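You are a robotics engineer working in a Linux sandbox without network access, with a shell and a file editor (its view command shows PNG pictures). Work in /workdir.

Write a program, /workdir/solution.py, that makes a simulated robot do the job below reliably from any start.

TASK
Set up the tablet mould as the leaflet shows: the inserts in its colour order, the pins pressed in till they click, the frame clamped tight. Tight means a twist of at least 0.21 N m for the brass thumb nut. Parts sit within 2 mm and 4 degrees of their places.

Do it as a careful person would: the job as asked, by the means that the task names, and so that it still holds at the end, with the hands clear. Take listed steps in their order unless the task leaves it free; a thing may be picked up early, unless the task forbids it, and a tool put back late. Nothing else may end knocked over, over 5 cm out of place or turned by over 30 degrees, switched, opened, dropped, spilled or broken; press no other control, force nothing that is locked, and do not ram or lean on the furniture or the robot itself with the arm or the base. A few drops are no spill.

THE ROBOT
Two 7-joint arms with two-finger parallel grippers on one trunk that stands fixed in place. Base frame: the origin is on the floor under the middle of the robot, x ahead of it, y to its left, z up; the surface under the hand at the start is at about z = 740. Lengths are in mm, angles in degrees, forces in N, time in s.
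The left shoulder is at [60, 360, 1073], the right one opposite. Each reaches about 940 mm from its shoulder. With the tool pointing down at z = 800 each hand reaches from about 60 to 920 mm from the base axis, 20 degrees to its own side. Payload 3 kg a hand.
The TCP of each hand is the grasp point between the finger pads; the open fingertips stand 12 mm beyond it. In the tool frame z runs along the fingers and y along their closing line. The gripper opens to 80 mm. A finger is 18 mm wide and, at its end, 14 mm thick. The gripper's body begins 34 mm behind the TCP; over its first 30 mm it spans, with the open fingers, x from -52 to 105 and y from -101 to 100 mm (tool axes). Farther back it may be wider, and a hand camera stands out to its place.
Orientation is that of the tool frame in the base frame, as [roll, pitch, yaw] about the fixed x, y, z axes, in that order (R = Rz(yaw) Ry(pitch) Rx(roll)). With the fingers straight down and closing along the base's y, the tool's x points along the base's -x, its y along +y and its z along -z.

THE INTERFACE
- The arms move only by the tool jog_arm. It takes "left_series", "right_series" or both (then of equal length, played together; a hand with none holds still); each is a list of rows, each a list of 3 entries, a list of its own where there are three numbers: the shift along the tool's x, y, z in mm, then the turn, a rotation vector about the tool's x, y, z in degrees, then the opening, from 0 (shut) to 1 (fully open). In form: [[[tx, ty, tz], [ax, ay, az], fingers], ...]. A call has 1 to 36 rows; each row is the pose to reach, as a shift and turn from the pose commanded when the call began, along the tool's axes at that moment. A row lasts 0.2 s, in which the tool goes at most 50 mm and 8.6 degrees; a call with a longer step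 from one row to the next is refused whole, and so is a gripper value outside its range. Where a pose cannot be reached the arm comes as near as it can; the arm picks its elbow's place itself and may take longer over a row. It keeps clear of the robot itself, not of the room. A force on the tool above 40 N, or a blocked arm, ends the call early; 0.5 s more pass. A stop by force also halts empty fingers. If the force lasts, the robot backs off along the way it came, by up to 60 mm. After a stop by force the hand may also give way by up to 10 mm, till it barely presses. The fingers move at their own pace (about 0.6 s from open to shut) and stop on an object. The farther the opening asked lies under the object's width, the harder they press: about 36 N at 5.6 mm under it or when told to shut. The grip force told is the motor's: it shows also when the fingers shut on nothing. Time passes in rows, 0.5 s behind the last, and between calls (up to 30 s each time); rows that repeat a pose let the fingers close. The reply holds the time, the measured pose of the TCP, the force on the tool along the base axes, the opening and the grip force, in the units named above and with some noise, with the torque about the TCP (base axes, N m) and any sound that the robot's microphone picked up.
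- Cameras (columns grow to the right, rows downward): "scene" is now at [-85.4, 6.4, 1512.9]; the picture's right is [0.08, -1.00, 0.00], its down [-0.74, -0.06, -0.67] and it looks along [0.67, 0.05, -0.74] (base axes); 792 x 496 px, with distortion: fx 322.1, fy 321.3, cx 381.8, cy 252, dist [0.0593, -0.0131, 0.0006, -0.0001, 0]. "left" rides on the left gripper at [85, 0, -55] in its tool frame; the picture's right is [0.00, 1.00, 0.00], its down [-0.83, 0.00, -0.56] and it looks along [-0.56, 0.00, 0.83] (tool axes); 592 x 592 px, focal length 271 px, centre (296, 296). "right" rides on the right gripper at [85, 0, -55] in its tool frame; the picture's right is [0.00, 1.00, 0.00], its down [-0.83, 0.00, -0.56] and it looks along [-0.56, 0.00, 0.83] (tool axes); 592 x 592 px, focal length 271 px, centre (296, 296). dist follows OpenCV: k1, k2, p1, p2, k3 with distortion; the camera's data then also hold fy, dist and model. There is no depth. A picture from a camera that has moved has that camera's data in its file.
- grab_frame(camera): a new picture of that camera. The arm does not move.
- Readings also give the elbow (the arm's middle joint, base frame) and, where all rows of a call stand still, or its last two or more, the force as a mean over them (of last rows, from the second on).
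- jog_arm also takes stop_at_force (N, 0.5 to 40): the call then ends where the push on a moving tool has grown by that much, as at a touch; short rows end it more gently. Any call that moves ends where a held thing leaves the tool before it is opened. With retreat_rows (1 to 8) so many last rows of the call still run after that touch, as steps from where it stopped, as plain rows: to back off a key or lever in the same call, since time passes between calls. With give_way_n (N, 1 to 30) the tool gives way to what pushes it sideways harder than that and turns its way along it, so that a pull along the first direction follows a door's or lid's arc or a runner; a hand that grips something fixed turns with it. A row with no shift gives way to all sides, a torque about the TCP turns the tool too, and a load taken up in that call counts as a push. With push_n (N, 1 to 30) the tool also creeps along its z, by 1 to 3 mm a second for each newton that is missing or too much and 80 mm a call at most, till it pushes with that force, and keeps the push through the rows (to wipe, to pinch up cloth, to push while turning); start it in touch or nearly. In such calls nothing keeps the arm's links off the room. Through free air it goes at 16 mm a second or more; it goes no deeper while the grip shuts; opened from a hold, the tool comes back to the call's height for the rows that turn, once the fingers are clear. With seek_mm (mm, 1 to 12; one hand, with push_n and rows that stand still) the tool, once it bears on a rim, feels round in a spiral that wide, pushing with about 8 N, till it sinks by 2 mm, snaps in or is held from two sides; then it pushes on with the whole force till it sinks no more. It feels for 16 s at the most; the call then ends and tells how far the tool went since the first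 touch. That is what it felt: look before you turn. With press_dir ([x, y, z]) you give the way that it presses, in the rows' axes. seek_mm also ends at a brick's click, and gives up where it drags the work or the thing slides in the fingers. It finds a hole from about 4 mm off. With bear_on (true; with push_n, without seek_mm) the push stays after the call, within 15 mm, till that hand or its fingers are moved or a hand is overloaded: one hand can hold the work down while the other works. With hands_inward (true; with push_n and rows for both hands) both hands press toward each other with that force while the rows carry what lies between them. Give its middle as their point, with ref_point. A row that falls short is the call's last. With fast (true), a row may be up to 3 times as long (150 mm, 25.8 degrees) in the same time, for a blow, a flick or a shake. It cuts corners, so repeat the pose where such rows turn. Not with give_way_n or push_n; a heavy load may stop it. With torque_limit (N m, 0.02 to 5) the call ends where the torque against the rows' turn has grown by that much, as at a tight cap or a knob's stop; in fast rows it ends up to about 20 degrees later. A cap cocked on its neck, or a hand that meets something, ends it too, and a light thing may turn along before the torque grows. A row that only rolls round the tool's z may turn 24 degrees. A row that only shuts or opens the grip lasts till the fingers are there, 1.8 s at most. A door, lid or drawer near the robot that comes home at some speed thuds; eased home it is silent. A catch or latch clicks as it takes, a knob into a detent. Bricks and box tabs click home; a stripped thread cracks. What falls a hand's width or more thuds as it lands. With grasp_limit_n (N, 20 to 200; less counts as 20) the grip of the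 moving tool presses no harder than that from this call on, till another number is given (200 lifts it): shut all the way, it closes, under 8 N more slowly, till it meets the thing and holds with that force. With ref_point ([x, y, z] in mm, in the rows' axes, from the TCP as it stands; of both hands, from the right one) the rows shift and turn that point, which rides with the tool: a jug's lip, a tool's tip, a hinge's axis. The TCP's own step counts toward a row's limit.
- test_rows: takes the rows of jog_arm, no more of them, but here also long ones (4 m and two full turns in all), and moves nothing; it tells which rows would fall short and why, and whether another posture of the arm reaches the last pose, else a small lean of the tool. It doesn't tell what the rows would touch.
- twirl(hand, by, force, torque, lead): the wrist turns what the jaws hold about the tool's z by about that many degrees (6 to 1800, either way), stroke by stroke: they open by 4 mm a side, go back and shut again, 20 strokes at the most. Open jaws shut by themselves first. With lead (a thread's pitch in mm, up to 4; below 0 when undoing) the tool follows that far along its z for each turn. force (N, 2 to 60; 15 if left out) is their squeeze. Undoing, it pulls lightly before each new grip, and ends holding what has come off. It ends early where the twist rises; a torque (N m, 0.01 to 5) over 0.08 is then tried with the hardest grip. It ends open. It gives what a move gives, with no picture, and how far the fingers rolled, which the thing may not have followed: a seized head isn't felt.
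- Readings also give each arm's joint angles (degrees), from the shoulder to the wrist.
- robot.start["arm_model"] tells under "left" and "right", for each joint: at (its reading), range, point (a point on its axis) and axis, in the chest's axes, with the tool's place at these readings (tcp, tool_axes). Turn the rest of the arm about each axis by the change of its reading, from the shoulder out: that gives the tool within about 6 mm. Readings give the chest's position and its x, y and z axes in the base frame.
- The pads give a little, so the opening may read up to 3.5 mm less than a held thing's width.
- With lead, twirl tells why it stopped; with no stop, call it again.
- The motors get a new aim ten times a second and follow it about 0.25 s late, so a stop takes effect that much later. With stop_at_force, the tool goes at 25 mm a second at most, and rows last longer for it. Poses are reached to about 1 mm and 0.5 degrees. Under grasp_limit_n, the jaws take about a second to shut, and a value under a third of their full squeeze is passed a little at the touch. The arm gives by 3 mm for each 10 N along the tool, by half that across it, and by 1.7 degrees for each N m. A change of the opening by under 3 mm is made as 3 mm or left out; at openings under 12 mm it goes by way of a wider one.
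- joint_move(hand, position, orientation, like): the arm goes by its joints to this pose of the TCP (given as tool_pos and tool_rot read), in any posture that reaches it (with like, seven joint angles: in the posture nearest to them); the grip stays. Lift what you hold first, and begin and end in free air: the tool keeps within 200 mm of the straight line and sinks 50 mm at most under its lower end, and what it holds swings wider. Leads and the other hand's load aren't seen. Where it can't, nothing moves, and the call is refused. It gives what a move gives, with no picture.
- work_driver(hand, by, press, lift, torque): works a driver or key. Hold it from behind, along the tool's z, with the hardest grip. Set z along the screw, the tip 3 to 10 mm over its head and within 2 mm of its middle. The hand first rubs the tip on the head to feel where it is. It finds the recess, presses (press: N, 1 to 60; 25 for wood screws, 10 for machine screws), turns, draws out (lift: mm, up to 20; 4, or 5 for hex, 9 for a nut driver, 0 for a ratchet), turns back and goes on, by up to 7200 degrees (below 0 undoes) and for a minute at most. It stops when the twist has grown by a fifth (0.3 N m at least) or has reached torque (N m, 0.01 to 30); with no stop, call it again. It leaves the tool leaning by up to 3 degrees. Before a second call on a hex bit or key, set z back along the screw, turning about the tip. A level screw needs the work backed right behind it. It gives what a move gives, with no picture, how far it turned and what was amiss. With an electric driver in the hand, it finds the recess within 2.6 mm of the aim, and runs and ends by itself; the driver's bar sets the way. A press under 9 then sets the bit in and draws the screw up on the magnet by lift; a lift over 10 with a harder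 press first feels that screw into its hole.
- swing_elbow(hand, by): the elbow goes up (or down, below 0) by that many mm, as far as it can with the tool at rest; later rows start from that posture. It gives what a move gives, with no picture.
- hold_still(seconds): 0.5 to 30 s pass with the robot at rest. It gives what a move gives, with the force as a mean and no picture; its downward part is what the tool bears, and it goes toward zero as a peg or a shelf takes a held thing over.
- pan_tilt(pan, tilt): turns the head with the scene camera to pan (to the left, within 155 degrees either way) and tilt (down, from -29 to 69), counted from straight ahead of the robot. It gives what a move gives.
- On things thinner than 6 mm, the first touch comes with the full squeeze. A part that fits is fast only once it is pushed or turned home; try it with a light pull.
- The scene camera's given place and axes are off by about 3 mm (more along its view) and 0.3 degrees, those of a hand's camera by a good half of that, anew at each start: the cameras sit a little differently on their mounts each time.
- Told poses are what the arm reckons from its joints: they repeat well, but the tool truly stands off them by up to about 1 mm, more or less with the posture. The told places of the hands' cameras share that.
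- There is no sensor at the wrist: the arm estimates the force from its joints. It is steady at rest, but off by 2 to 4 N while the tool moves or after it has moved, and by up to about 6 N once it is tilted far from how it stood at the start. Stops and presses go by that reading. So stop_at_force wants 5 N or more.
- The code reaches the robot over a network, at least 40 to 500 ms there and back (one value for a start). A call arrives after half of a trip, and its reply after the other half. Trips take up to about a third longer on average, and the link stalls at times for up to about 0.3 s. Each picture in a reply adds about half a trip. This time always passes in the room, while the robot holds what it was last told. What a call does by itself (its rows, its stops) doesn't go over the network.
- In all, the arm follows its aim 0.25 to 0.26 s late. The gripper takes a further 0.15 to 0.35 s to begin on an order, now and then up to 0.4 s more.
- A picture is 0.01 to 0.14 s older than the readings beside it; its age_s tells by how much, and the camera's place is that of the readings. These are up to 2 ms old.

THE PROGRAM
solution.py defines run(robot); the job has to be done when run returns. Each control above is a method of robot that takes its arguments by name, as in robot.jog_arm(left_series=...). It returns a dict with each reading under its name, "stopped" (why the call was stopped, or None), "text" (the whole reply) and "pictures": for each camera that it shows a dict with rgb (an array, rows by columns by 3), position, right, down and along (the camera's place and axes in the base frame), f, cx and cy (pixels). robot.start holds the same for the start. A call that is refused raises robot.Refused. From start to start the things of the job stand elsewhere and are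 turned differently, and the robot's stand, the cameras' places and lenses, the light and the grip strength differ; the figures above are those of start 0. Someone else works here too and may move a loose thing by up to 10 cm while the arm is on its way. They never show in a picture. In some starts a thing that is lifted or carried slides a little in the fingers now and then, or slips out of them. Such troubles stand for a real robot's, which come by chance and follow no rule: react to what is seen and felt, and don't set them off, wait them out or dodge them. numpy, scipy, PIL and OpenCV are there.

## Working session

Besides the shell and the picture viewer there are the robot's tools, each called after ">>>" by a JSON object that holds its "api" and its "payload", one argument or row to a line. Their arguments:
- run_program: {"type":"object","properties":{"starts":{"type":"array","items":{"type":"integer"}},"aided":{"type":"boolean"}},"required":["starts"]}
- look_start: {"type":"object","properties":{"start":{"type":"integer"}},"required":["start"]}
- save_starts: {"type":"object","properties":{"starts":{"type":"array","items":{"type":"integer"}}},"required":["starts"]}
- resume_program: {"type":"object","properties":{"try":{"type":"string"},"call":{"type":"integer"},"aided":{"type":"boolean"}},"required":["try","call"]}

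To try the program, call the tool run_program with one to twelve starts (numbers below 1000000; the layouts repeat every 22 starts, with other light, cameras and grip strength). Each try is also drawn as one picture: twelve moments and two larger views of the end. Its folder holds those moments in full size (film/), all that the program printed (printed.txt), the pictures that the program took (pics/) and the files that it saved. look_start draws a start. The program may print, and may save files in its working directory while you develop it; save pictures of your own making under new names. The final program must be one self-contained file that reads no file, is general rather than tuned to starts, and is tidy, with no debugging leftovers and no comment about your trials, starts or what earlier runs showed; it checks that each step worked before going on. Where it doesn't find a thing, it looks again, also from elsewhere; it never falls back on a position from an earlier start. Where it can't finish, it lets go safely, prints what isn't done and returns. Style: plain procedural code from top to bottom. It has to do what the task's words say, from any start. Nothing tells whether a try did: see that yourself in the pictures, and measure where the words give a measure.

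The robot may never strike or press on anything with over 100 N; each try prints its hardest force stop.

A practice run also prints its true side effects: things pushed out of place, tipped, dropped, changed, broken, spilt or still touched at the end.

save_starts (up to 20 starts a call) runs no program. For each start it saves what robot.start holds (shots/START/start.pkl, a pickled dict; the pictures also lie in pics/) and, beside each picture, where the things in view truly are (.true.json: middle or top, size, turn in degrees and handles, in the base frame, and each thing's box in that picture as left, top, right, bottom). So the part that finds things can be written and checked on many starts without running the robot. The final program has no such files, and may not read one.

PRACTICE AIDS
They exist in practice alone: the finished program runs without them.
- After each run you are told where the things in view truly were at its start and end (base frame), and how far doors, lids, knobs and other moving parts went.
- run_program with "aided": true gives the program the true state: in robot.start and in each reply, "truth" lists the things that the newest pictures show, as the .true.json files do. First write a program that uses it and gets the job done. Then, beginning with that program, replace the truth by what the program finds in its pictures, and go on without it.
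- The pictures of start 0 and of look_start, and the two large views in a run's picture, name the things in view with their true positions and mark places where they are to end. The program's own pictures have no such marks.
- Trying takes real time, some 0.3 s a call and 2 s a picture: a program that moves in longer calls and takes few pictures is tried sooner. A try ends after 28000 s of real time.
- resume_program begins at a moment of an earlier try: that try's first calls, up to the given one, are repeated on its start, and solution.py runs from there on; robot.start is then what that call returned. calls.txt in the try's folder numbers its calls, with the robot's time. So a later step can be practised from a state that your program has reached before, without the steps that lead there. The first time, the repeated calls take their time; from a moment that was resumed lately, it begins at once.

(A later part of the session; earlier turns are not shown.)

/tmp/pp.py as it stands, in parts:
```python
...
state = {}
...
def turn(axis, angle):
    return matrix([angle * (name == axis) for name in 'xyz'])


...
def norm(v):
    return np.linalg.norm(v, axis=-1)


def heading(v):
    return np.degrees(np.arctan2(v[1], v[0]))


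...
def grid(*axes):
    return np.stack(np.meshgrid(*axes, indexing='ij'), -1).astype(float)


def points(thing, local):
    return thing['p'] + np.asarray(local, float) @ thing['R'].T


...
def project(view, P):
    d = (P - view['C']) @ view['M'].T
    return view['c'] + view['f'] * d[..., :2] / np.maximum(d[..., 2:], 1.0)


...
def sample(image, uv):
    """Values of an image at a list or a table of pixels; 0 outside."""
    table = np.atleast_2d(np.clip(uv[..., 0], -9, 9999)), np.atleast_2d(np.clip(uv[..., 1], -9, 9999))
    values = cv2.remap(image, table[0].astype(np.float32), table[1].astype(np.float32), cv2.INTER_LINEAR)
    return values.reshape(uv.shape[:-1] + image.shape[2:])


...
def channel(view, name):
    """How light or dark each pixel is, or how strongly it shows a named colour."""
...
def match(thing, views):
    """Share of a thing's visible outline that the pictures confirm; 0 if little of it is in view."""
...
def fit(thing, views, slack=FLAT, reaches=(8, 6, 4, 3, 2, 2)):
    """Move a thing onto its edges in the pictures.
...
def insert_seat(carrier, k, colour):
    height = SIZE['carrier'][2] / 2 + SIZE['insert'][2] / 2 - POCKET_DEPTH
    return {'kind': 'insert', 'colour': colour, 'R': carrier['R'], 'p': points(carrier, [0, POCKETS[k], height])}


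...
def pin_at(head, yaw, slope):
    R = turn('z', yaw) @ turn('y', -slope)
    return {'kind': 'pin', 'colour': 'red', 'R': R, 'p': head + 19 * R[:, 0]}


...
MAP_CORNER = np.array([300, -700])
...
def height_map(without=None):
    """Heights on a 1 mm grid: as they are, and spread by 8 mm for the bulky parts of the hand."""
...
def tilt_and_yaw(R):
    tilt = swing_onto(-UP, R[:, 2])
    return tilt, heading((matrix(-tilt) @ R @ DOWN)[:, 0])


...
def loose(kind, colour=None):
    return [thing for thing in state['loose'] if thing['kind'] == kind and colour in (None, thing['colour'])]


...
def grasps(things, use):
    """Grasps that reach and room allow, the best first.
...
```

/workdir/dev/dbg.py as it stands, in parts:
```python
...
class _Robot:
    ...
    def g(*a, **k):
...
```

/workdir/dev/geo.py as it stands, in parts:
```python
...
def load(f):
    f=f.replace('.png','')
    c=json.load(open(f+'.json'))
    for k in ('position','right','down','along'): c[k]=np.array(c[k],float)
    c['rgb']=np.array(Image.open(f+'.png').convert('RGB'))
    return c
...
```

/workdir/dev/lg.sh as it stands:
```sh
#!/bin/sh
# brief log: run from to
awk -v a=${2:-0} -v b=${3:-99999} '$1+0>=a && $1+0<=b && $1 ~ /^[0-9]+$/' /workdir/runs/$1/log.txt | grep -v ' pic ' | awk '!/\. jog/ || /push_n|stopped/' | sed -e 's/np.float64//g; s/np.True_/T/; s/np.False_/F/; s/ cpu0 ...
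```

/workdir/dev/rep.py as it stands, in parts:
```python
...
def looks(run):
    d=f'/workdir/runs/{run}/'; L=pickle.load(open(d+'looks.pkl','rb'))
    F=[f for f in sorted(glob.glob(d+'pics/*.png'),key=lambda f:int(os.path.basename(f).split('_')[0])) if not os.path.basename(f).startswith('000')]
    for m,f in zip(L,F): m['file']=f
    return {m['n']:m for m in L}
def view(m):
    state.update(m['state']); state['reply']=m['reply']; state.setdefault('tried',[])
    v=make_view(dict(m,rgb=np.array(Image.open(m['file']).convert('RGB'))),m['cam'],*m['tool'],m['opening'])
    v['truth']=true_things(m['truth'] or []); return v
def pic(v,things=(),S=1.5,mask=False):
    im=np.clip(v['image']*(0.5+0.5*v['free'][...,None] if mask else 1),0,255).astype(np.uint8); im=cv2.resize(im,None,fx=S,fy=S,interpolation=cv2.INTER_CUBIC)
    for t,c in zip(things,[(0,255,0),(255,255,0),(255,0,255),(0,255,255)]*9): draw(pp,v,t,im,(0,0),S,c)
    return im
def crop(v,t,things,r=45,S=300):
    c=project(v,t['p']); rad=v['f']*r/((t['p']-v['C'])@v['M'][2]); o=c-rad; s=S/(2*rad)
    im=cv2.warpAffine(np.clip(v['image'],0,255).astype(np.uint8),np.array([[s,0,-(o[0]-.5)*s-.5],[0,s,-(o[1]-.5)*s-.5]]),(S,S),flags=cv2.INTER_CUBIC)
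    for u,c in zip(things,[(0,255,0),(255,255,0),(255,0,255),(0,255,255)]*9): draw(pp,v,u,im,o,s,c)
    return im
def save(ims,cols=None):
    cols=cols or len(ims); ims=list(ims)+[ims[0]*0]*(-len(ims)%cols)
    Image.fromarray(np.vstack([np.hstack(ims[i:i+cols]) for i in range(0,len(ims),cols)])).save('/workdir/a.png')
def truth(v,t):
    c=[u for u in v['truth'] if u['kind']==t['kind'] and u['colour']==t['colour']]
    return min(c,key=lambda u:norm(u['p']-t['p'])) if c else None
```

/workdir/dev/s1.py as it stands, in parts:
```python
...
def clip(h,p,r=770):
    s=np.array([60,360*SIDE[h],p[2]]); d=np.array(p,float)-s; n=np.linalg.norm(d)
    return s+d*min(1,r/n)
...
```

```bash
cd /workdir; cat >> dev/rep.py <<'E'
def loadmap(run):
    H,T=pickle.load(open(f'/workdir/runs/{run}/map.pkl','rb'))
    state['surroundings'],state['table']=(np.kron(x,np.ones((4,4),np.float32)) for x in (H,T))
def showg(g):
    if not g: return 'NONE'
    t,y=tilt_and_yaw(g['R'])
    return f"{g['hand'][0]} {g['p']} cost {g['cost']:.1f} st {g['held']['station']} w{g['held']['width']} op {g['opening']:.0f} tilt {t} yaw {y:.0f} "+('direct tilt %.0f'%norm(tilt_and_yaw(g['goal'][1])[0]) if g['goal'] else 'RELAY')
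def mapimg(H,c,r=200,S=600):
    i,j=(np.array(c[:2])-MAP_CORNER).astype(int); m=np.pad(H,r,constant_values=740)[i:i+2*r,j:j+2*r][::-1,::-1]
    m=cv2.applyColorMap(np.clip(np.sqrt(np.maximum(m-740,0))*20,0,255).astype(np.uint8),cv2.COLORMAP_TURBO)
    return cv2.resize(m,(S,S),interpolation=cv2.INTER_NEAREST)[...,::-1]
E
cat > /tmp/x.py <<'E'
exec(open('/workdir/dev/rep.py').read())
ims=[]
for run,n,p,kind in (('018_start1',275,(677,-98,746),'pin'),('018_start0',396,(780,-30,748),'nut'),('018_start13',17,(774,378,748),'insert')):
    L=looks(run); n=max(k for k in L if k<=n); v=view(L[n]); loadmap(run)
    t=min(loose(kind),key=lambda t:norm(t['p']-p)); 
    if kind=='pin': t.update(pin_at(np.array([677,-117,747.5]),90,-6.5))
    print(showg(next(grasps([t],lambda h,held:None),None)))
    ims.append(mapimg(height_map()[0],p,250))
save(ims)
E
python3 /tmp/x.py
```

```text
NONE
NONE
l [774.6 377.9 760. ] cost 25.2 st (0, 0, 9) w52 op 68 tilt [-0.  0.  0.] yaw -67 RELAY
```

View /workdir/a.png

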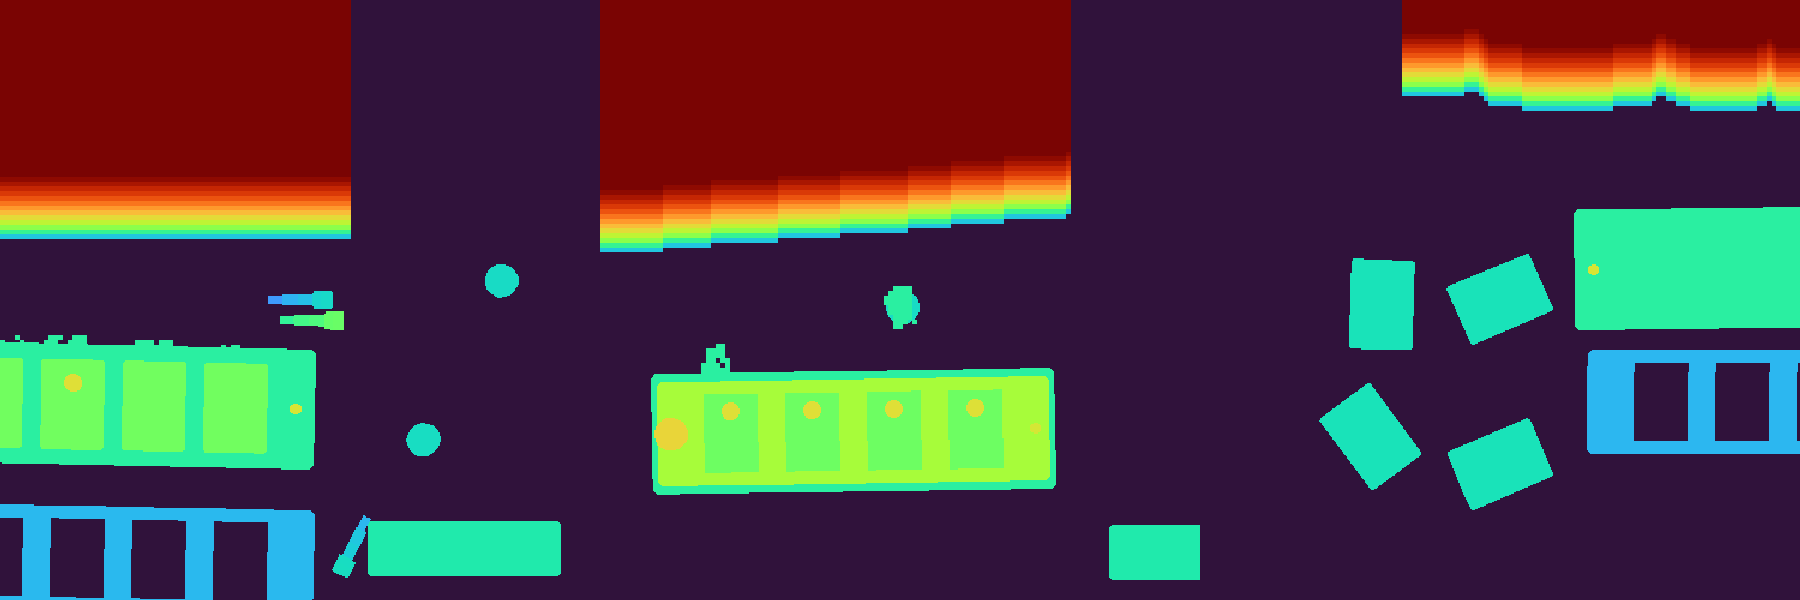

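```bash
cd /workdir; W=175 dev/lg.sh 018_start13 13 140 | grep -v 'hole_lead\|joints\|\. joi\|!! set_\|free_h\|survey ('
```

```text
 13 20.5 = read_order ('pink', 'blue', 'green', 'purple')
 13 20.5 set_insert (0, 'pink')
 13 20.5 close_look ('left', 'insert[774.6 377.9 749. ] h113 s-0 m0.90 ERR[ 0.6 -0.1 0. ] dy-1.0 tilt0')
 17 26.5 = locate (False, 'carrier[800.5 147.7 750.8] h1 s0 m0.69 ERR[-8.5 -0.3 -0.2] dy0.6 tilt0', '0.20')
 17 26.5 = close_look insert[773.7 377.4 749.3] h-67 s-0 m0.96 ERR[-0.3 -0.6 0.3] dy-0.6 tilt0
 18 26.5 = choose left [773.7 377.4 760.3] cost 0.8 st (0, 0, 9) op 68 tilt 0 yaw -67 direct
 18 26.5 take 
 25 37.7 line_up 
 28 41.8 = measure_hold ('insert[799.3 249.8 813. ] h1 s-1 m1.00 ERR[-0.7 -0.2 0. ] dy-0.2 tilt0', array([ 0. , 0.2, 11.5]))
 28 41.8 = locate (False, 'carrier[800.5 147.7 750.8] h1 s0 m0.69 ERR[-8.5 -0.3 -0.2] dy0.6 tilt0', '0.15')
 28 41.8 !! line_up RuntimeError('the carrier is no longer where it was')
 30 44.3 lay_down 
 43 64.8 = survey {'left': array([-0.7, 0.5, 0.2]), 'right': array([0.4, 2.3, 0.1])}
 43 64.8 set_insert (0, 'pink')
 46 78.5 close_look ('left', 'insert[769.5 379.5 749. ] h88 s-0 m0.88 ERR[-0.5 0.5 0. ] dy-1.2 tilt0')
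 50 84.6 = locate (False, 'carrier[798.2 197.8 750.7] h2 s0 m0.67 ERR[-10.8 49.8 -0.3] dy1.7 tilt0', '0.25')
 50 84.6 = close_look insert[770.4 379. 749.2] h-91 s0 m0.94 ERR[0.4 0. 0.2] dy0.1 tilt0
 50 84.6 = choose NONE
 50 84.6 clear_around 
 50 84.6 !! clear_around RuntimeError('there is no way to take the pink insert')
 58 96.8 = survey {'left': array([-0.7, 0.5, 0.2]), 'right': array([0.4, 2.3, 0.1])}
 58 96.8 set_insert (0, 'pink')
 59 105.2 close_look ('left', 'insert[769.8 380.1 749. ] h90 s-0 m0.87 ERR[-0.2 1.1 0. ] dy0.9 tilt0')
 63 111.3 = locate (False, 'carrier[801.6 147.5 750.6] h0 s0 m0.72 ERR[-7.4 -0.5 -0.4] dy0.5 tilt0', '0.20')
 63 111.3 = close_look insert[770.2 379.2 749.2] h-91 s0 m0.95 ERR[0.2 0.2 0.2] dy0.2 tilt0
 64 111.3 = choose left [770.2 379.2 760.2] cost 1.0 st (0, 0, 9) op 68 tilt 0 yaw -91 direct
 64 111.3 take 
 71 123.5 line_up 
 74 128.5 = measure_hold ('insert[801.1 248.7 813.1] h1 s-1 m1.00 ERR[ 0.1 -0.3 0.1] dy-0.2 tilt0', array([-0.2, 0.1, 11.7]))
 74 128.5 = locate (True, 'carrier[805.5 148.7 751. ] h1 s0 m0.57 ERR[-3.5 0.7 0. ] dy1.2 tilt0', '0.49')
 74 128.5 = line_up [803. 250.5 774.7]
 77 134.4 . jog l 10 [803.8 251.1 779.7] y1.6 t0.2 F [-1.2 0.6 8.5] w 44.2 {'push_n': 9} 
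 78 136.1 press_on 
 82 142.5 . jog l 14 [803.9 250.6 786.5] y1.4 t0.6 F [-7.4 2.3 17.9] w 40.3 {'push_n': 18} 
 83 143.7 = press_on ((2.3987247661825677), '')
 83 143.7 press_on 
 86 149.1 . jog l 14 [804.2 250.4 786. ] y1.4 t0.8 F [-11.2 2. 27.9] w 40.3 {'push_n': 28} 
 88 151.3 = press_on ((1.8987247661825677), '')
 92 155.9 = inspect insert[804.8 250. 764.9] h1 s-5 m0.90 ERR[-0.2 0. -1.1] dy-0.0 tilt5
 92 155.9 = locate (True, 'carrier[807.9 148.9 751. ] h0 s0 m0.86 ERR[-1.1 -0.1 0. ] dy0.2 tilt0', '0.83')
 100 166.6 = survey {'left': array([-0.7, 0.5, 0.2]), 'right': array([0.4, 2.3, 0.1])}
 100 166.6 set_insert (0, 'pink')
 101 174.7 close_look ('left', 'insert[803.2 251.1 766.1] h1 s-4 m0.85 ERR[-1.8 1.1 0.1] dy0.1 tilt5')
 105 180.3 = locate (True, 'carrier[807.8 148.7 751. ] h0 s0 m0.81 ERR[-1.2 -0.3 0. ] dy0.3 tilt0', '0.79')
 105 180.3 = close_look insert[805. 250.3 764.7] h1 s-5 m0.83 ERR[-0. 0.3 -1.3] dy-0.4 tilt5
 106 180.3 = choose left [805.9 250.4 776.6] cost 39.1 st (0, 0, 9) op 56 tilt 5 yaw 1 RELAY
 106 180.3 take 
 111 188.9 . jog l 8 [805.6 248.8 782.3] y0.5 t5.1 F [ 0.2 -1.3 0.4] w 55.7 {'stop_at_force': 10}  7 (left hand): the force on the tool changed by as much as was asked
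 111 188.9 !! take RuntimeError('something is in the way of the pink insert')
 120 200.8 = survey {'left': array([-0.7, 0.5, 0.2]), 'right': array([0.4, 2.3, 0.1])}
 120 200.8 set_insert (0, 'pink')
 121 209.0 close_look ('left', 'insert[802.9 250.8 766.1] h-179 s4 m0.88 ERR[-2.1 0.8 0.1] dy0.1 tilt5')
 125 215.0 = locate (False, 'carrier[800.9 149. 750.8] h0 s0 m0.69 ERR[-8.1 -0. -0.2] dy0.1 tilt0', '0.27')
 125 215.0 = close_look insert[804.6 250.6 765.9] h1 s-6 m0.86 ERR[-0.4 0.6 -0.1] dy-0.5 tilt5
 126 215.0 = choose left [805.6 250.7 779.4] cost 33.7 st (0, 0, 9) op 80 tilt 6 yaw -89 RELAY
 126 215.0 take 
 133 227.4 lay_down 
 140 241.4 close_look ('left', 'insert[770. 380. 749.] h0 s0 m0.00 ERR[-35. 130. -17.] dy-1.0 tilt5')
```

```bash
cd /workdir; n=$(grep -n 'does not find its hole' runs/018_start19/log.txt | head -1 | awk '{print $2}'); W=200 dev/lg.sh 018_start19 $((n-32)) $((n+135)) | grep -v 'hole_lead\|joints\|\. joi\|!! set_\|free_h\|survey\|close_look (\|take $\|hand_over $\|line_up $'
```

```text
 221 391.7 = close_look pin[ 722.7 -181.6 745.8] h-157 s-4 m0.75 ERR[-1.3 0.4 -0.2] tilt84
 222 391.7 = choose right [ 716.3 -184.3 753. ] cost 3.3 st (7, 0, 0) op 25 tilt 0 yaw 23 direct
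 235 413.4 = measure_hold ('pin[524.6 -10.4 876.2] h-90 s-62 m0.81 ERR[-0.4 -0.4 0.2] tilt27', array([-7.2, -0.3, 6.5]))
 242 422.2 = measure_hold ('pin[524.3 -10.1 876.3] h-89 s-62 m0.81 ERR[ 0.3 -0.1 0.3] tilt27', array([10.4, -0. , 20.7]))
 246 430.9 = measure_hold ('pin[656.9 126.8 826.8] h151 s-90 m0.83 ERR[-0.1 -0.2 0.8] tilt1', array([10.3, -0. , 20.7]))
 246 430.9 = locate (True, 'carrier[639.3 93. 751. ] h0 s0 m0.79 ERR[ 0.3 -2. 0. ] dy0.1 tilt0', '0.75')
 246 430.9 = line_up [656.5 128.5 795.1]
 250 452.4 . jog l 6 [657.3 128.5 813.5] y-61.1 t30.3 F [-2.6 -0.9 8.4] w 13.9 {'push_n': 25, 'seek_mm': 4} {'went': [-0.8, -0.1, 0.7]} 
 252 454.6 lay_down 
 265 476.6 set_pin 
 273 502.3 = close_look pin[549. 366.6 744.8] h120 s-6 m0.69 ERR[ 1. -0.4 -1.2] tilt84
 274 502.3 = choose left [545.4 372.7 754.6] cost 5.8 st (7, 0, 0) op 25 tilt 7 yaw -60 direct
 286 522.1 = measure_hold ('pin[522.1 9.5 874.9] h89 s-60 m0.95 ERR[ 0.1 -0.5 -0.1] tilt31', array([-4.6, -0.1, 9.4]))
 293 531.0 = measure_hold ('pin[522.3 9.5 874.8] h89 s-61 m0.85 ERR[-0.7 -0.5 -0.2] tilt31', array([11.4, -0. , 20.3]))
 297 539.3 = measure_hold ('pin[656.2 -6.7 826.4] h-106 s-89 m0.88 ERR[-0.8 -0.7 -0.6] tilt1', array([11.3, 0. , 20.5]))
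 297 539.3 = locate (True, 'carrier[639.4 94.6 751. ] h-0 s0 m0.83 ERR[ 0.4 -0.4 0. ] dy-0.2 tilt0', '0.62')
 297 539.3 = line_up [656.7 -8.4 795.4]
 300 546.3 . jog r 6 [656.6 -8.2 794.9] y71.7 t31.3 F [ 0.1 -0.7 2. ] w 13.9 {'push_n': 25, 'seek_mm': 4} {'went': [-0.1, 0.5, -8.6], 'heard': 'snap'}  6 (right hand): it sank and bears again, or is h
 302 549.0 press_pin (3,)
 306 554.1 = inspect pin[657.2 -7.3 770.1] h-34 s-89 m0.61 ERR[ 0.2 -0.3 -1.9] tilt0
 306 554.1 = locate (True, 'carrier[638.6 95.2 751. ] h-0 s0 m0.83 ERR[-0.4 0.2 0. ] dy-0.1 tilt0', '0.81')
 306 554.1 set_pin 
 310 559.7 = locate (True, 'carrier[638.9 94.5 751. ] h0 s0 m0.87 ERR[-0.1 -0.5 0. ] dy0.0 tilt0', '0.79')
 310 559.7 = close_look pin[ 653. -133.7 744.2] h87 s-7 m0.90 ERR[-0. 0.3 -1.8] tilt84
 311 559.7 = choose right [ 653.3 -126.8 753. ] cost 7.4 st (7, 0, 0) op 25 tilt 0 yaw 87 direct
 323 583.2 = measure_hold ('pin[524.1 -10.6 876.6] h-90 s-64 m0.88 ERR[ 0.1 0.4 -0.4] tilt28', array([7.2, 0.1, 7. ]))
 330 592.2 = measure_hold ('pin[523.9 -10.4 877.3] h-90 s-63 m0.87 ERR[-0.1 -0.4 0.3] tilt28', array([ 9.5, -0.1, 20.1]))
 334 601.0 = measure_hold ('pin[656.3 128.4 826.2] h138 s-89 m0.84 ERR[-0.7 -0.6 0.2] tilt1', array([ 9.5, -0.1, 20.4]))
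 334 601.0 = locate (True, 'carrier[639.3 93.8 751. ] h0 s0 m0.79 ERR[ 0.3 -1.2 0. ] dy0.1 tilt0', '0.70')
 334 601.0 = line_up [656.3 129.4 794.5]
 338 622.5 . jog l 6 [657.5 131.4 813.2] y-58.1 t28.7 F [-3.8 -1.4 8.6] w 13.9 {'push_n': 25, 'seek_mm': 4} {'went': [-0.1, 0.7, 0.8]} 
 340 624.7 lay_down 
 353 646.7 set_pin 
 358 660.5 = close_look pin[548.5 370.5 745.8] h120 s-7 m0.69 ERR[ 0.5 0.5 -0.2] tilt84
 359 660.5 = choose left [545. 376.6 754.6] cost 5.0 st (7, 0, 0) op 25 tilt 7 yaw -60 direct
 371 680.1 = measure_hold ('pin[523.7 9. 874.4] h90 s-60 m0.93 ERR[-0.3 -1. -0.6] tilt31', array([-6.2, -0.3, 9.9]))
 378 688.9 = measure_hold ('pin[523.2 8.9 874.9] h90 s-61 m0.79 ERR[ 0.2 -1.1 -0.1] tilt31', array([ 9.8, 0. , 19.5]))
 382 698.0 = measure_hold ('pin[656.1 60.6 827.3] h-90 s-90 m0.83 ERR[-0.9 -0.4 0.3] tilt2', array([ 9.7, 0. , 19.6]))
 382 698.0 = locate (True, 'carrier[639.1 96.2 751. ] h-0 s0 m0.74 ERR[0.1 1.2 0. ] dy-0.1 tilt0', '0.71')
 382 698.0 = line_up [656.2 60.7 793.8]
 384 706.5 . jog r 6 [656.6 59. 794.1] y60.7 t31.6 F [-0.6 0.7 1.6] w 13.9 {'push_n': 25, 'seek_mm': 4} {'went': [0.1, -2.4, -13.2], 'heard': 'snap'}  6 (right hand): it sank and bears again, or is he
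```

```bash
cd /workdir; cat > /tmp/x.py <<'E'
exec(open('/workdir/dev/rep.py').read())
L=looks('018_start19'); ims=[]
for n in (246,334):
    v=view(L[n]); c=state['carrier']; t=insert_seat(c,1,'blue'); print([ (u['name'],u['centre'],u['yaw'],u['tilt']) for u in L[n]['truth'] if 'pointed' in u['name']],c['filled'])
    ims.append(crop(v,t,[],60,600))
n=[k for k in L if 'inspect' in L[k]['callers']][3]; v=view(L[n]); ims.append(crop(v,t,[],60,600))
save(ims)
E
python3 /tmp/x.py; awk '$1>=246 && $1<=251' runs/018_start19/log.txt | grep jog | cut -c1-260 | sed 's/  */ /g';  grep -n -B7 'falls short\|passed its limit' runs/018_start19/log.txt | grep -v '!! set_pin' | cut -c1-150 | sed 's/  */ /g' | head -34
```

```text
[('pointed mould insert', [640.0, 129.0, 763.0], -90.0, 180)] {0: 'pink', 1: 'blue', 2: 'green', 3: 'purple'}
[('pointed mould insert', [639.0, 129.0, 763.0], -90.0, 180)] {0: 'pink', 1: 'blue', 2: 'green', 3: 'purple'}
 247 433.1 . jog l 4 [656.6 128.3 819.7] y-60.2 t30.7 F [-1.9 -0.4 18.3] w 13.9 
 248 434.3 . jog l 2 [657.9 126.9 815.9] y-60.4 t30.7 F [-0.6 -1. 29.5] w 13.9 
 249 435.4 . jog l 2 [657.9 128.4 812.9] y-60.4 t30.6 F [-0.4 -2.8 32. ] w 13.9 
 250 452.4 . jog l 6 [657.3 128.5 813.5] y-61.1 t30.3 F [-2.6 -0.9 8.4] w 13.9 {'push_n': 25, 'seek_mm': 4} {'the left tool went since the first touch': [-0.8, -0.1, 0.7]} 
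 251 453.3 . jog l 1 [657.4 128.6 813.5] y-61.1 t30.3 F [-2.1 -0.7 8.2] w 13.9 
654- 432 787.4 pic left
655- 432 787.4 = measure_hold ('pin[522.7 7.3 875.7] h90 s-50 m0.84 ERR[-0.3 -1.7 -1.3] tilt43', array([ 8.8, -0.1, 21.6])) cpu0.3
656- 433 792.4 . jog l 16 [400.8 500.5 941.6] y-0.1 t0.4 F [ 1.3 0.8 -0.3] w 28.6 
657- 433 792.4 line_up 
658- 434 794.4 . jog r 8 [646.8 116.1 863.2] y82.2 t25.3 F [ 0.9 -0.6 0.2] w 13.9 
659- 435 795.4 . jog r 2 [647.7 116.1 861.8] y82.2 t25.2 F [ 1.1 -1. 1. ] w 13.9 
660- 436 796.3 . jog r 2 [647.8 116.2 862.2] y82.2 t25.3 F [ 1.2 -1.1 0.9] w 13.9 
661: 436 796.3 !! line_up RuntimeError('the right hand falls short')
--
723- 479 878.2 . jog l 2 [656. 130.3 849.4] y-60.2 t29.9 F [ 0.6 1.5 -1. ] w 13.9 
724- 480 878.2 pic left
725- 480 878.2 = measure_hold ('pin[657. 128.3 826.9] h130 s-90 m0.82 ERR[ 0. -0.7 -0.1] tilt3', array([ 9.3, 0. , 20.6])) cpu0.2
726- 480 878.2 = locate (True, 'carrier[639.7 93.6 751. ] h0 s0 m0.79 ERR[ 0.7 -1.4 0. ] dy0.1 tilt0', '0.75') cpu0.1
727- 480 878.2 = line_up [656.5 129.7 794.5] cpu0.4
728- 481 880.5 . jog l 4 [657.4 129. 819. ] y-60.3 t30.1 F [-2. 0.7 18.1] w 13.9 
729- 482 881.6 . jog l 2 [658.3 128.5 817.4] y-60.3 t30.7 F [-1.4 -1.6 32.4] w 13.9 
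730: 483 882.7 . jog l 2 [658.8 129.3 816.5] y-60.3 t30.7 F [-1.2 1.6 6.7] w 13.9 stopped in row 2 (left hand): the force on the tool passed i
--
789- 525 955.4 pic left
790- 525 955.4 = measure_hold ('pin[523.8 10.5 876.6] h90 s-64 m0.86 ERR[-0.2 -1.5 -0.4] tilt28', array([ 9.3, 0. , 21.5])) cpu0.3
791- 526 960.4 . jog l 16 [398.1 499.2 938.2] y0.2 t0.4 F [0.4 1.6 1.4] w 28.8 
792- 526 960.4 line_up 
793- 527 962.7 . jog r 9 [638.9 107.1 865.3] y116.0 t33.9 F [-0.3 0.1 1.9] w 13.9 
794- 528 963.6 . jog r 2 [639. 106.9 865.3] y116.0 t33.9 F [-0.3 0.1 1.8] w 13.9 
795- 529 964.6 . jog r 2 [639. 106.9 865.4] y116.0 t33.9 F [-0.3 0.1 1.9] w 13.9 
796: 529 964.6 !! line_up RuntimeError('the right hand falls short')
--
863- 577 1045.0 . jog l 2 [656.5 130.1 848.3] y-61.5 t29.7 F [ 0.5 1.3 -0.7] w 13.9 
864- 578 1045.0 pic left
865- 578 1045.0 = measure_hold ('pin[656.6 129.3 826.9] h-100 s-90 m0.79 ERR[ 0.6 -0.7 0.9] tilt4', array([ 9.9, -0. , 18.9])) cpu0.2
866- 578 1045.0 = locate (True, 'carrier[639.6 93.2 751. ] h0 s0 m0.78 ERR[ 0.6 -1.8 0. ] dy0.2 tilt0', '0.70') cpu0.1
867- 578 1045.0 = line_up [657.4 128. 793.4] cpu0.4
868- 579 1047.2 . jog l 4 [658.6 127.9 818.3] y-61.1 t29.8 F [-1.8 2. 18.6] w 13.9 
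869- 580 1048.3 . jog l 2 [659.7 127. 817.2] y-61.3 t30.2 F [-1.2 -0.6 32.1] w 13.9 
```

View /workdir/a.png

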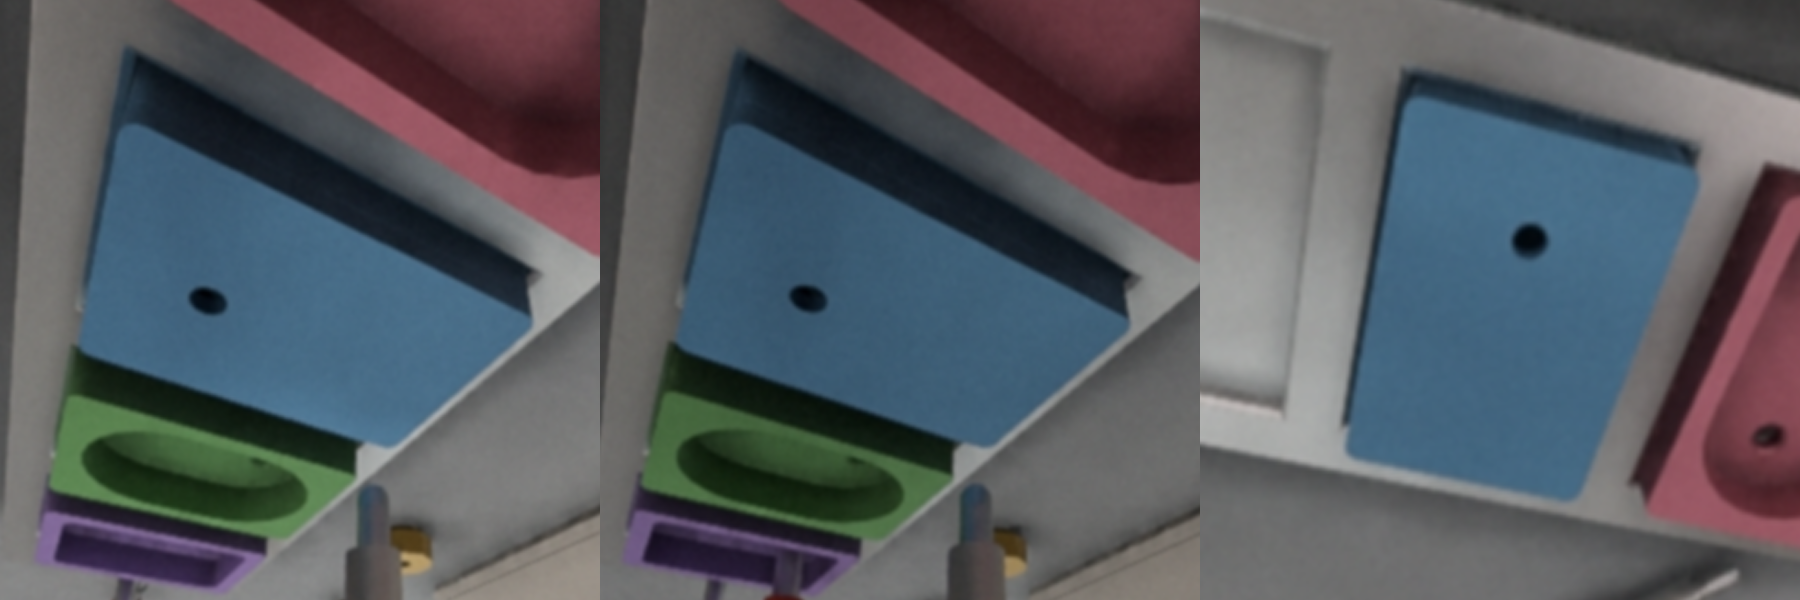

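```bash
cd /workdir; cat > /tmp/x.py <<'E'
exec(open('/workdir/dev/rep.py').read())
L=looks('018_start19'); last=None
for n,m in L.items():
    for t in m['truth'] or []:
        if 'pointed' in t['name'] and (t['centre'],t['yaw'],t['tilt'])!=last and n<130: last=(t['centre'],t['yaw'],t['tilt']); print(n,last)
E
python3 /tmp/x.py; n=$(grep -n 'missed the blue' runs/018_start19/log.txt | head -1 | awk '{print $2}'); awk -v n=$n '$1>=n-12 && $1<=n+3' runs/018_start19/log.txt | cut -c1-175 | sed 's/  */ /g' | grep -v ' pic '; grep -h -o "tilt[0-9]*" runs/01[3468]_*/log.txt | sort | uniq -c | sort -k1nr | head -20
```

```text
3 ([494.0, 451.0, 749.0], -176.0, 0)
60 ([464.0, 369.0, 749.0], 29.0, 180)
84 ([474.0, 309.0, 749.0], 35.0, 180)
106 ([639.0, 130.0, 812.0], -91.0, 180)
118 ([640.0, 130.0, 763.0], -90.0, 180)
 66 115.3 . jog l 11 [401. 500.6 939.9] y-0.0 t0.3 F [ 0. -0.7 1.1] w 79.6 
 67 117.6 joints [-53.7, -21.3, 34.2, 159.6, 18.3, 40.0, -35.6] [-8.8, -18.8, -14.8, 160.1, -7.5, 38.3, -17.0]
 67 117.6 . joi l 0 [401.1 500.4 940.3] y-0.0 t0.1 F [-0.8 0.9 2.2] w 79.6 {'hand': 'left', 'position': [401.0, 500.6, 939.9], 'orientation': [180, 0, 180], 'like': [5.
 68 119.4 . jog r 5 [ 400.4 -499.9 940. ] y0.3 t0.4 F [ 0.1 -0.4 1.8] w 80.0 
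 68 119.4 close_look ('left', 'insert[464.5 369.2 749.1] h119 s-0 m0.95 ERR[0.5 0.2 0.1] dy0.4 tilt180')
 69 122.0 . jog l 6 [477.1 378.7 859.6] y35.4 t0.2 F [0.7 0.7 0. ] w 79.6 
 71 126.1 . jog l 11 [476.6 361.1 859.4] y-34.5 t0.1 F [ 0.7 2.5 -0.2] w 79.6 
 72 126.1 = hole_lead 0.00 cpu0.0
 72 126.1 = close_look insert[465.1 368.2 749. ] h119 s0 m0.94 ERR[ 1.1 -0.8 0. ] dy0.1 tilt180 cpu0.2
 73 126.1 = choose left [465.1 368.2 760. ] cost 1.3 st (0, 0, 9) op 68 tilt 0 yaw -61 direct cpu0.0
 73 126.1 take 
 74 128.8 . jog l 6 [465.9 368.3 815.7] y-61.2 t0.2 F [-0.4 0.9 0.2] w 67.6 
 76 130.7 . jog l 4 [464.5 367.8 781.7] y-61.1 t0.2 F [1.5 1.3 0. ] w 67.6 
 77 133.1 . jog l 8 [465.1 368.7 759.3] y-61.1 t0.2 F [-0.5 0.7 -1. ] w 67.6 {'stop_at_force': 10} 
 78 134.4 . jog l 1 [465. 368.7 759.4] y-61.1 t0.2 F [-0.5 0.6 -1. ] w 0.0 
 78 134.4 !! take RuntimeError('the fingers missed the blue insert')
 78 134.4 !! set_insert RuntimeError('the fingers missed the blue insert')
 78 134.4 free_hands 
 79 135.3 . jog l 1 [465. 368.7 759.3] y-61.1 t0.2 F [-0.4 0.6 -1. ] w 0.0 
 80 136.5 . jog l 1 [465. 368.7 759.4] y-61.1 t0.2 F [-0.5 0.6 -1. ] w 13.9 
 81 138.4 . jog l 6 [464.2 368.2 860.4] y-61.1 t0.2 F [ 0. -0.3 -0.8] w 13.9 
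 81 138.4 survey ((-10, 50, -12),)
    688 tilt0
    262 tilt84
    109 tilt
     48 tilt5
     44 tilt1
     28 tilt27
     16 tilt26
     11 tilt98
     10 tilt31
      9 tilt2
      8 tilt180
      8 tilt28
      6 tilt29
      4 tilt3
      4 tilt32
      3 tilt4
      2 tilt30
      2 tilt43
      1 tilt6
      1 tilt7
```

```bash
cd /workdir; awk '$1>=46 && $1<=57' runs/018_start19/log.txt | cut -c1-200 | sed 's/  */ /g' | grep -v ' pic '; cat > /tmp/x.py <<'E'
exec(open('/workdir/dev/rep.py').read())
L=looks('018_start19'); ims=[]
for n in (46,49,70,72):
    n=max(k for k in L if k<=n); v=view(L[n]); ims.append(pic(v,[],0.8))
save(ims)
E
python3 /tmp/x.py
```

```text
 46 76.4 = choose left [494.8 450.7 760.2] cost 1.2 st (0, 0, 9) op 68 tilt 0 yaw -86 direct cpu0.0
 46 76.4 take 
 47 79.9 . jog l 10 [494.6 451.1 814.9] y-86.0 t0.4 F [ 0.3 -0.6 -0.6] w 68.0 
 49 81.8 . jog l 4 [495.5 450.3 781.2] y-85.9 t0.5 F [-0.4 0.7 2.1] w 68.0 
 50 83.0 . jog l 2 [494.2 450.3 782.5] y-86.0 t0.2 F [-0.7 0.5 2.2] w 68.0 
 51 85.3 . jog l 8 [494.5 450.5 760.8] y-86.0 t0.2 F [-0.3 1.9 2.1] w 68.0 {'stop_at_force': 10} 
 52 87.7 . jog l 1 [494.4 450.6 760.8] y-86.0 t0.3 F [-0.5 2. 2.1] w 43.6 
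 53 89.2 . jog l 4 [493.8 450.7 771.5] y-86.0 t0.2 F [-0.1 1.5 -0.1] w 43.6 
 54 90.8 . jog l 4 [493.8 450.1 830.5] y-86.0 t0.1 F [-0.3 0.3 -2.6] w 43.6 
 54 90.8 line_up 
 55 92.5 . jog l 15 [535.9 357. 861. ] y-60.8 t0.3 F [ 0. 1.5 -0.1] w 0.0 stopped in row 5 (left hand): the held thing left the tool; the commanded pose is now the measured one 
 55 92.5 !! line_up RuntimeError('the left hand was stopped: stopped in row 5 (left hand): the held thing left the tool; the commanded pose is now the measured one')
 55 92.5 !! set_insert RuntimeError('the left hand was stopped: stopped in row 5 (left hand): the held thing left the tool; the commanded pose is now the measured one')
 55 92.5 free_hands 
 56 93.4 . jog l 1 [535.9 356.9 861. ] y-60.9 t0.3 F [-0.5 1.3 -0.2] w 0.0 
 57 94.7 . jog l 1 [535.9 356.9 861. ] y-60.9 t0.3 F [-0.5 1.2 -0.2] w 13.9 
 57 94.7 survey ((40, -50, 12),)
```

View /workdir/a.png

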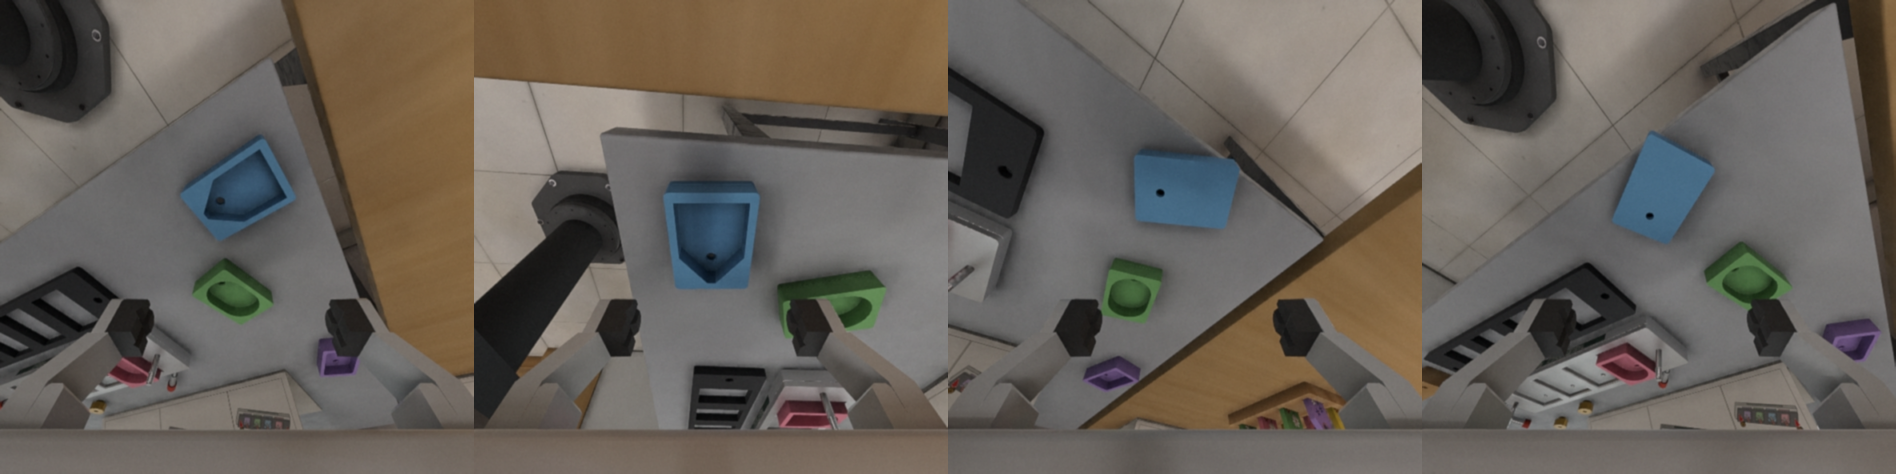

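```bash
cd /workdir; cat > /tmp/x.py <<'E'
exec(open('/workdir/dev/rep.py').read())
L=looks('018_start13'); ims=[]
m0=L[15] if 15 in L else L[min(k for k in L if k>10)]
vs=[]
for n in (3,4,7,8):
    L[n]['state']=m0['state']; v=view(L[n]); vs.append(v)
c=state['carrier']; T=truth(vs[2],c) or truth(vs[3],c) or truth(vs[0],c); good=dict(c,p=np.array([809,148,751.]),R=np.eye(3))
for v in vs: print('%.2f %.2f'%(match(c,[v]),match(good,[v])))
f=fit(good,vs,reaches=(3,2,2)); print(f['p'],f['match'],c['p'],c['match'])
for v in (vs[0],vs[3] if vs[3]['hand']=='left' else vs[2]): ims+= [crop(v,good,[],190,700),crop(v,good,[c],190,700)]
save([i[200:500] for i in ims],2)
def spread(ins,v):
    P=np.array([p for p in grid(np.arange(-32,33,2),np.arange(-22,23,2),[9]).reshape(-1,3) if min(norm(p[:2]-[18,0]),norm(p[:2]+[18,0]))>7])
    uv=project(v,points(ins,P)); ok=sample(v['free'],uv)>.9
    if ok.mean()<.5: return np.nan
    l=sample(channel(v,'light'),uv)[ok]; return (np.percentile(l,90)-np.percentile(l,5))/np.median(l)
for run in ('018_start19','018_start0','018_start1','016_start3','016_start17'):
    L=looks(run); out=[]
    for n,m in L.items():
        if 'set_insert' in m['callers'] and ('close_look' in m['callers'] or 'inspect' in m['callers']):
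            v=view(m); raw=[u for u in m['truth'] if 'mould insert' in u['name']]
            t=min([u for u in v['truth'] if u['kind']=='insert'],key=lambda u:norm((u['p']-v['p'])[:2]))
            tilt=min(raw,key=lambda u:norm(np.array(u['centre'])-t['p']))['tilt']
            t=fit(dict(t,R=turn('z',heading(t['R'][:,0]))),[v]); out.append('%s%.2f%s'%(t['colour'][:2],spread(t,v),'*' if tilt>90 else ''))
    print(run,' '.join(out))
E
python3 /tmp/x.py; grep -h -B3 "'push_n': \(9\|14\)}" runs/01[678]_*/log.txt | grep -o "line_up \[.*\]\|\[.*'push_n': \(9\|14\)" | sed 's/[][]/ /g' | awk '/line_up/{z=$4;next}{printf "%.1f ", $3-z}'
```

```text
0.71 0.58
0.76 0.66
0.73 0.59
0.51 0.45
[804.3 147.6 750.8] 0.6685697 [800.5 147.7 750.8] 0.6913226
018_start19 pi0.87 pi0.76 pi0.84 pi0.86 bl0.83 bl0.81 bl0.17* bl0.08* bl0.18* bl0.09* bl0.03* bl0.09* gr0.92 gr0.80 gr0.82 gr0.86 pu0.87 pu0.79 pu0.84 pu0.84
018_start0 pi0.83 pi0.83 pi0.81 pi0.84 bl0.82 bl0.71 bl0.83 bl0.83 gr0.94 gr0.76 gr0.78 gr0.80 pu0.93 pu0.74 pu0.76 pu0.81
018_start1 pi0.88 pi0.79 pi0.89 pi0.76 pi0.84 pi0.77 pi0.82 pi0.87 bl0.79 bl0.75 bl0.85 bl0.82 gr0.98 gr0.83 gr0.83 gr0.85 pu0.84 pu0.83 pu0.83 pu0.82
016_start3 pi1.01 pi0.76 pi0.83 pi0.91 bl0.70 bl0.77 bl0.77 bl0.74 bl0.84 bl0.87 gr0.95 gr0.81 gr0.85 gr0.93 pu0.95 pu0.79 pu0.89 pu0.89
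016_start17 pi1.02 pi0.80 pi0.80 pi0.90 bl0.92 bl0.75 bl0.85 bl0.88 gr1.01 gr0.80 gr0.83 gr0.86 pu0.83 pu0.82 pu0.85 pu0.89
0.3 -0.4 -0.3 -0.3 -0.3 -0.4 -0.5 4.4 0.9 -0.3 0.3 5.3 0.1 -0.3 1.9 1.2 0.3 -0.7 0.9 -0.2 0.0 0.7 0.3 -0.5 0.6 -0.2 1.1 0.0 0.1 5.4 5.0 1.5 0.1 5.1 0.3 
```

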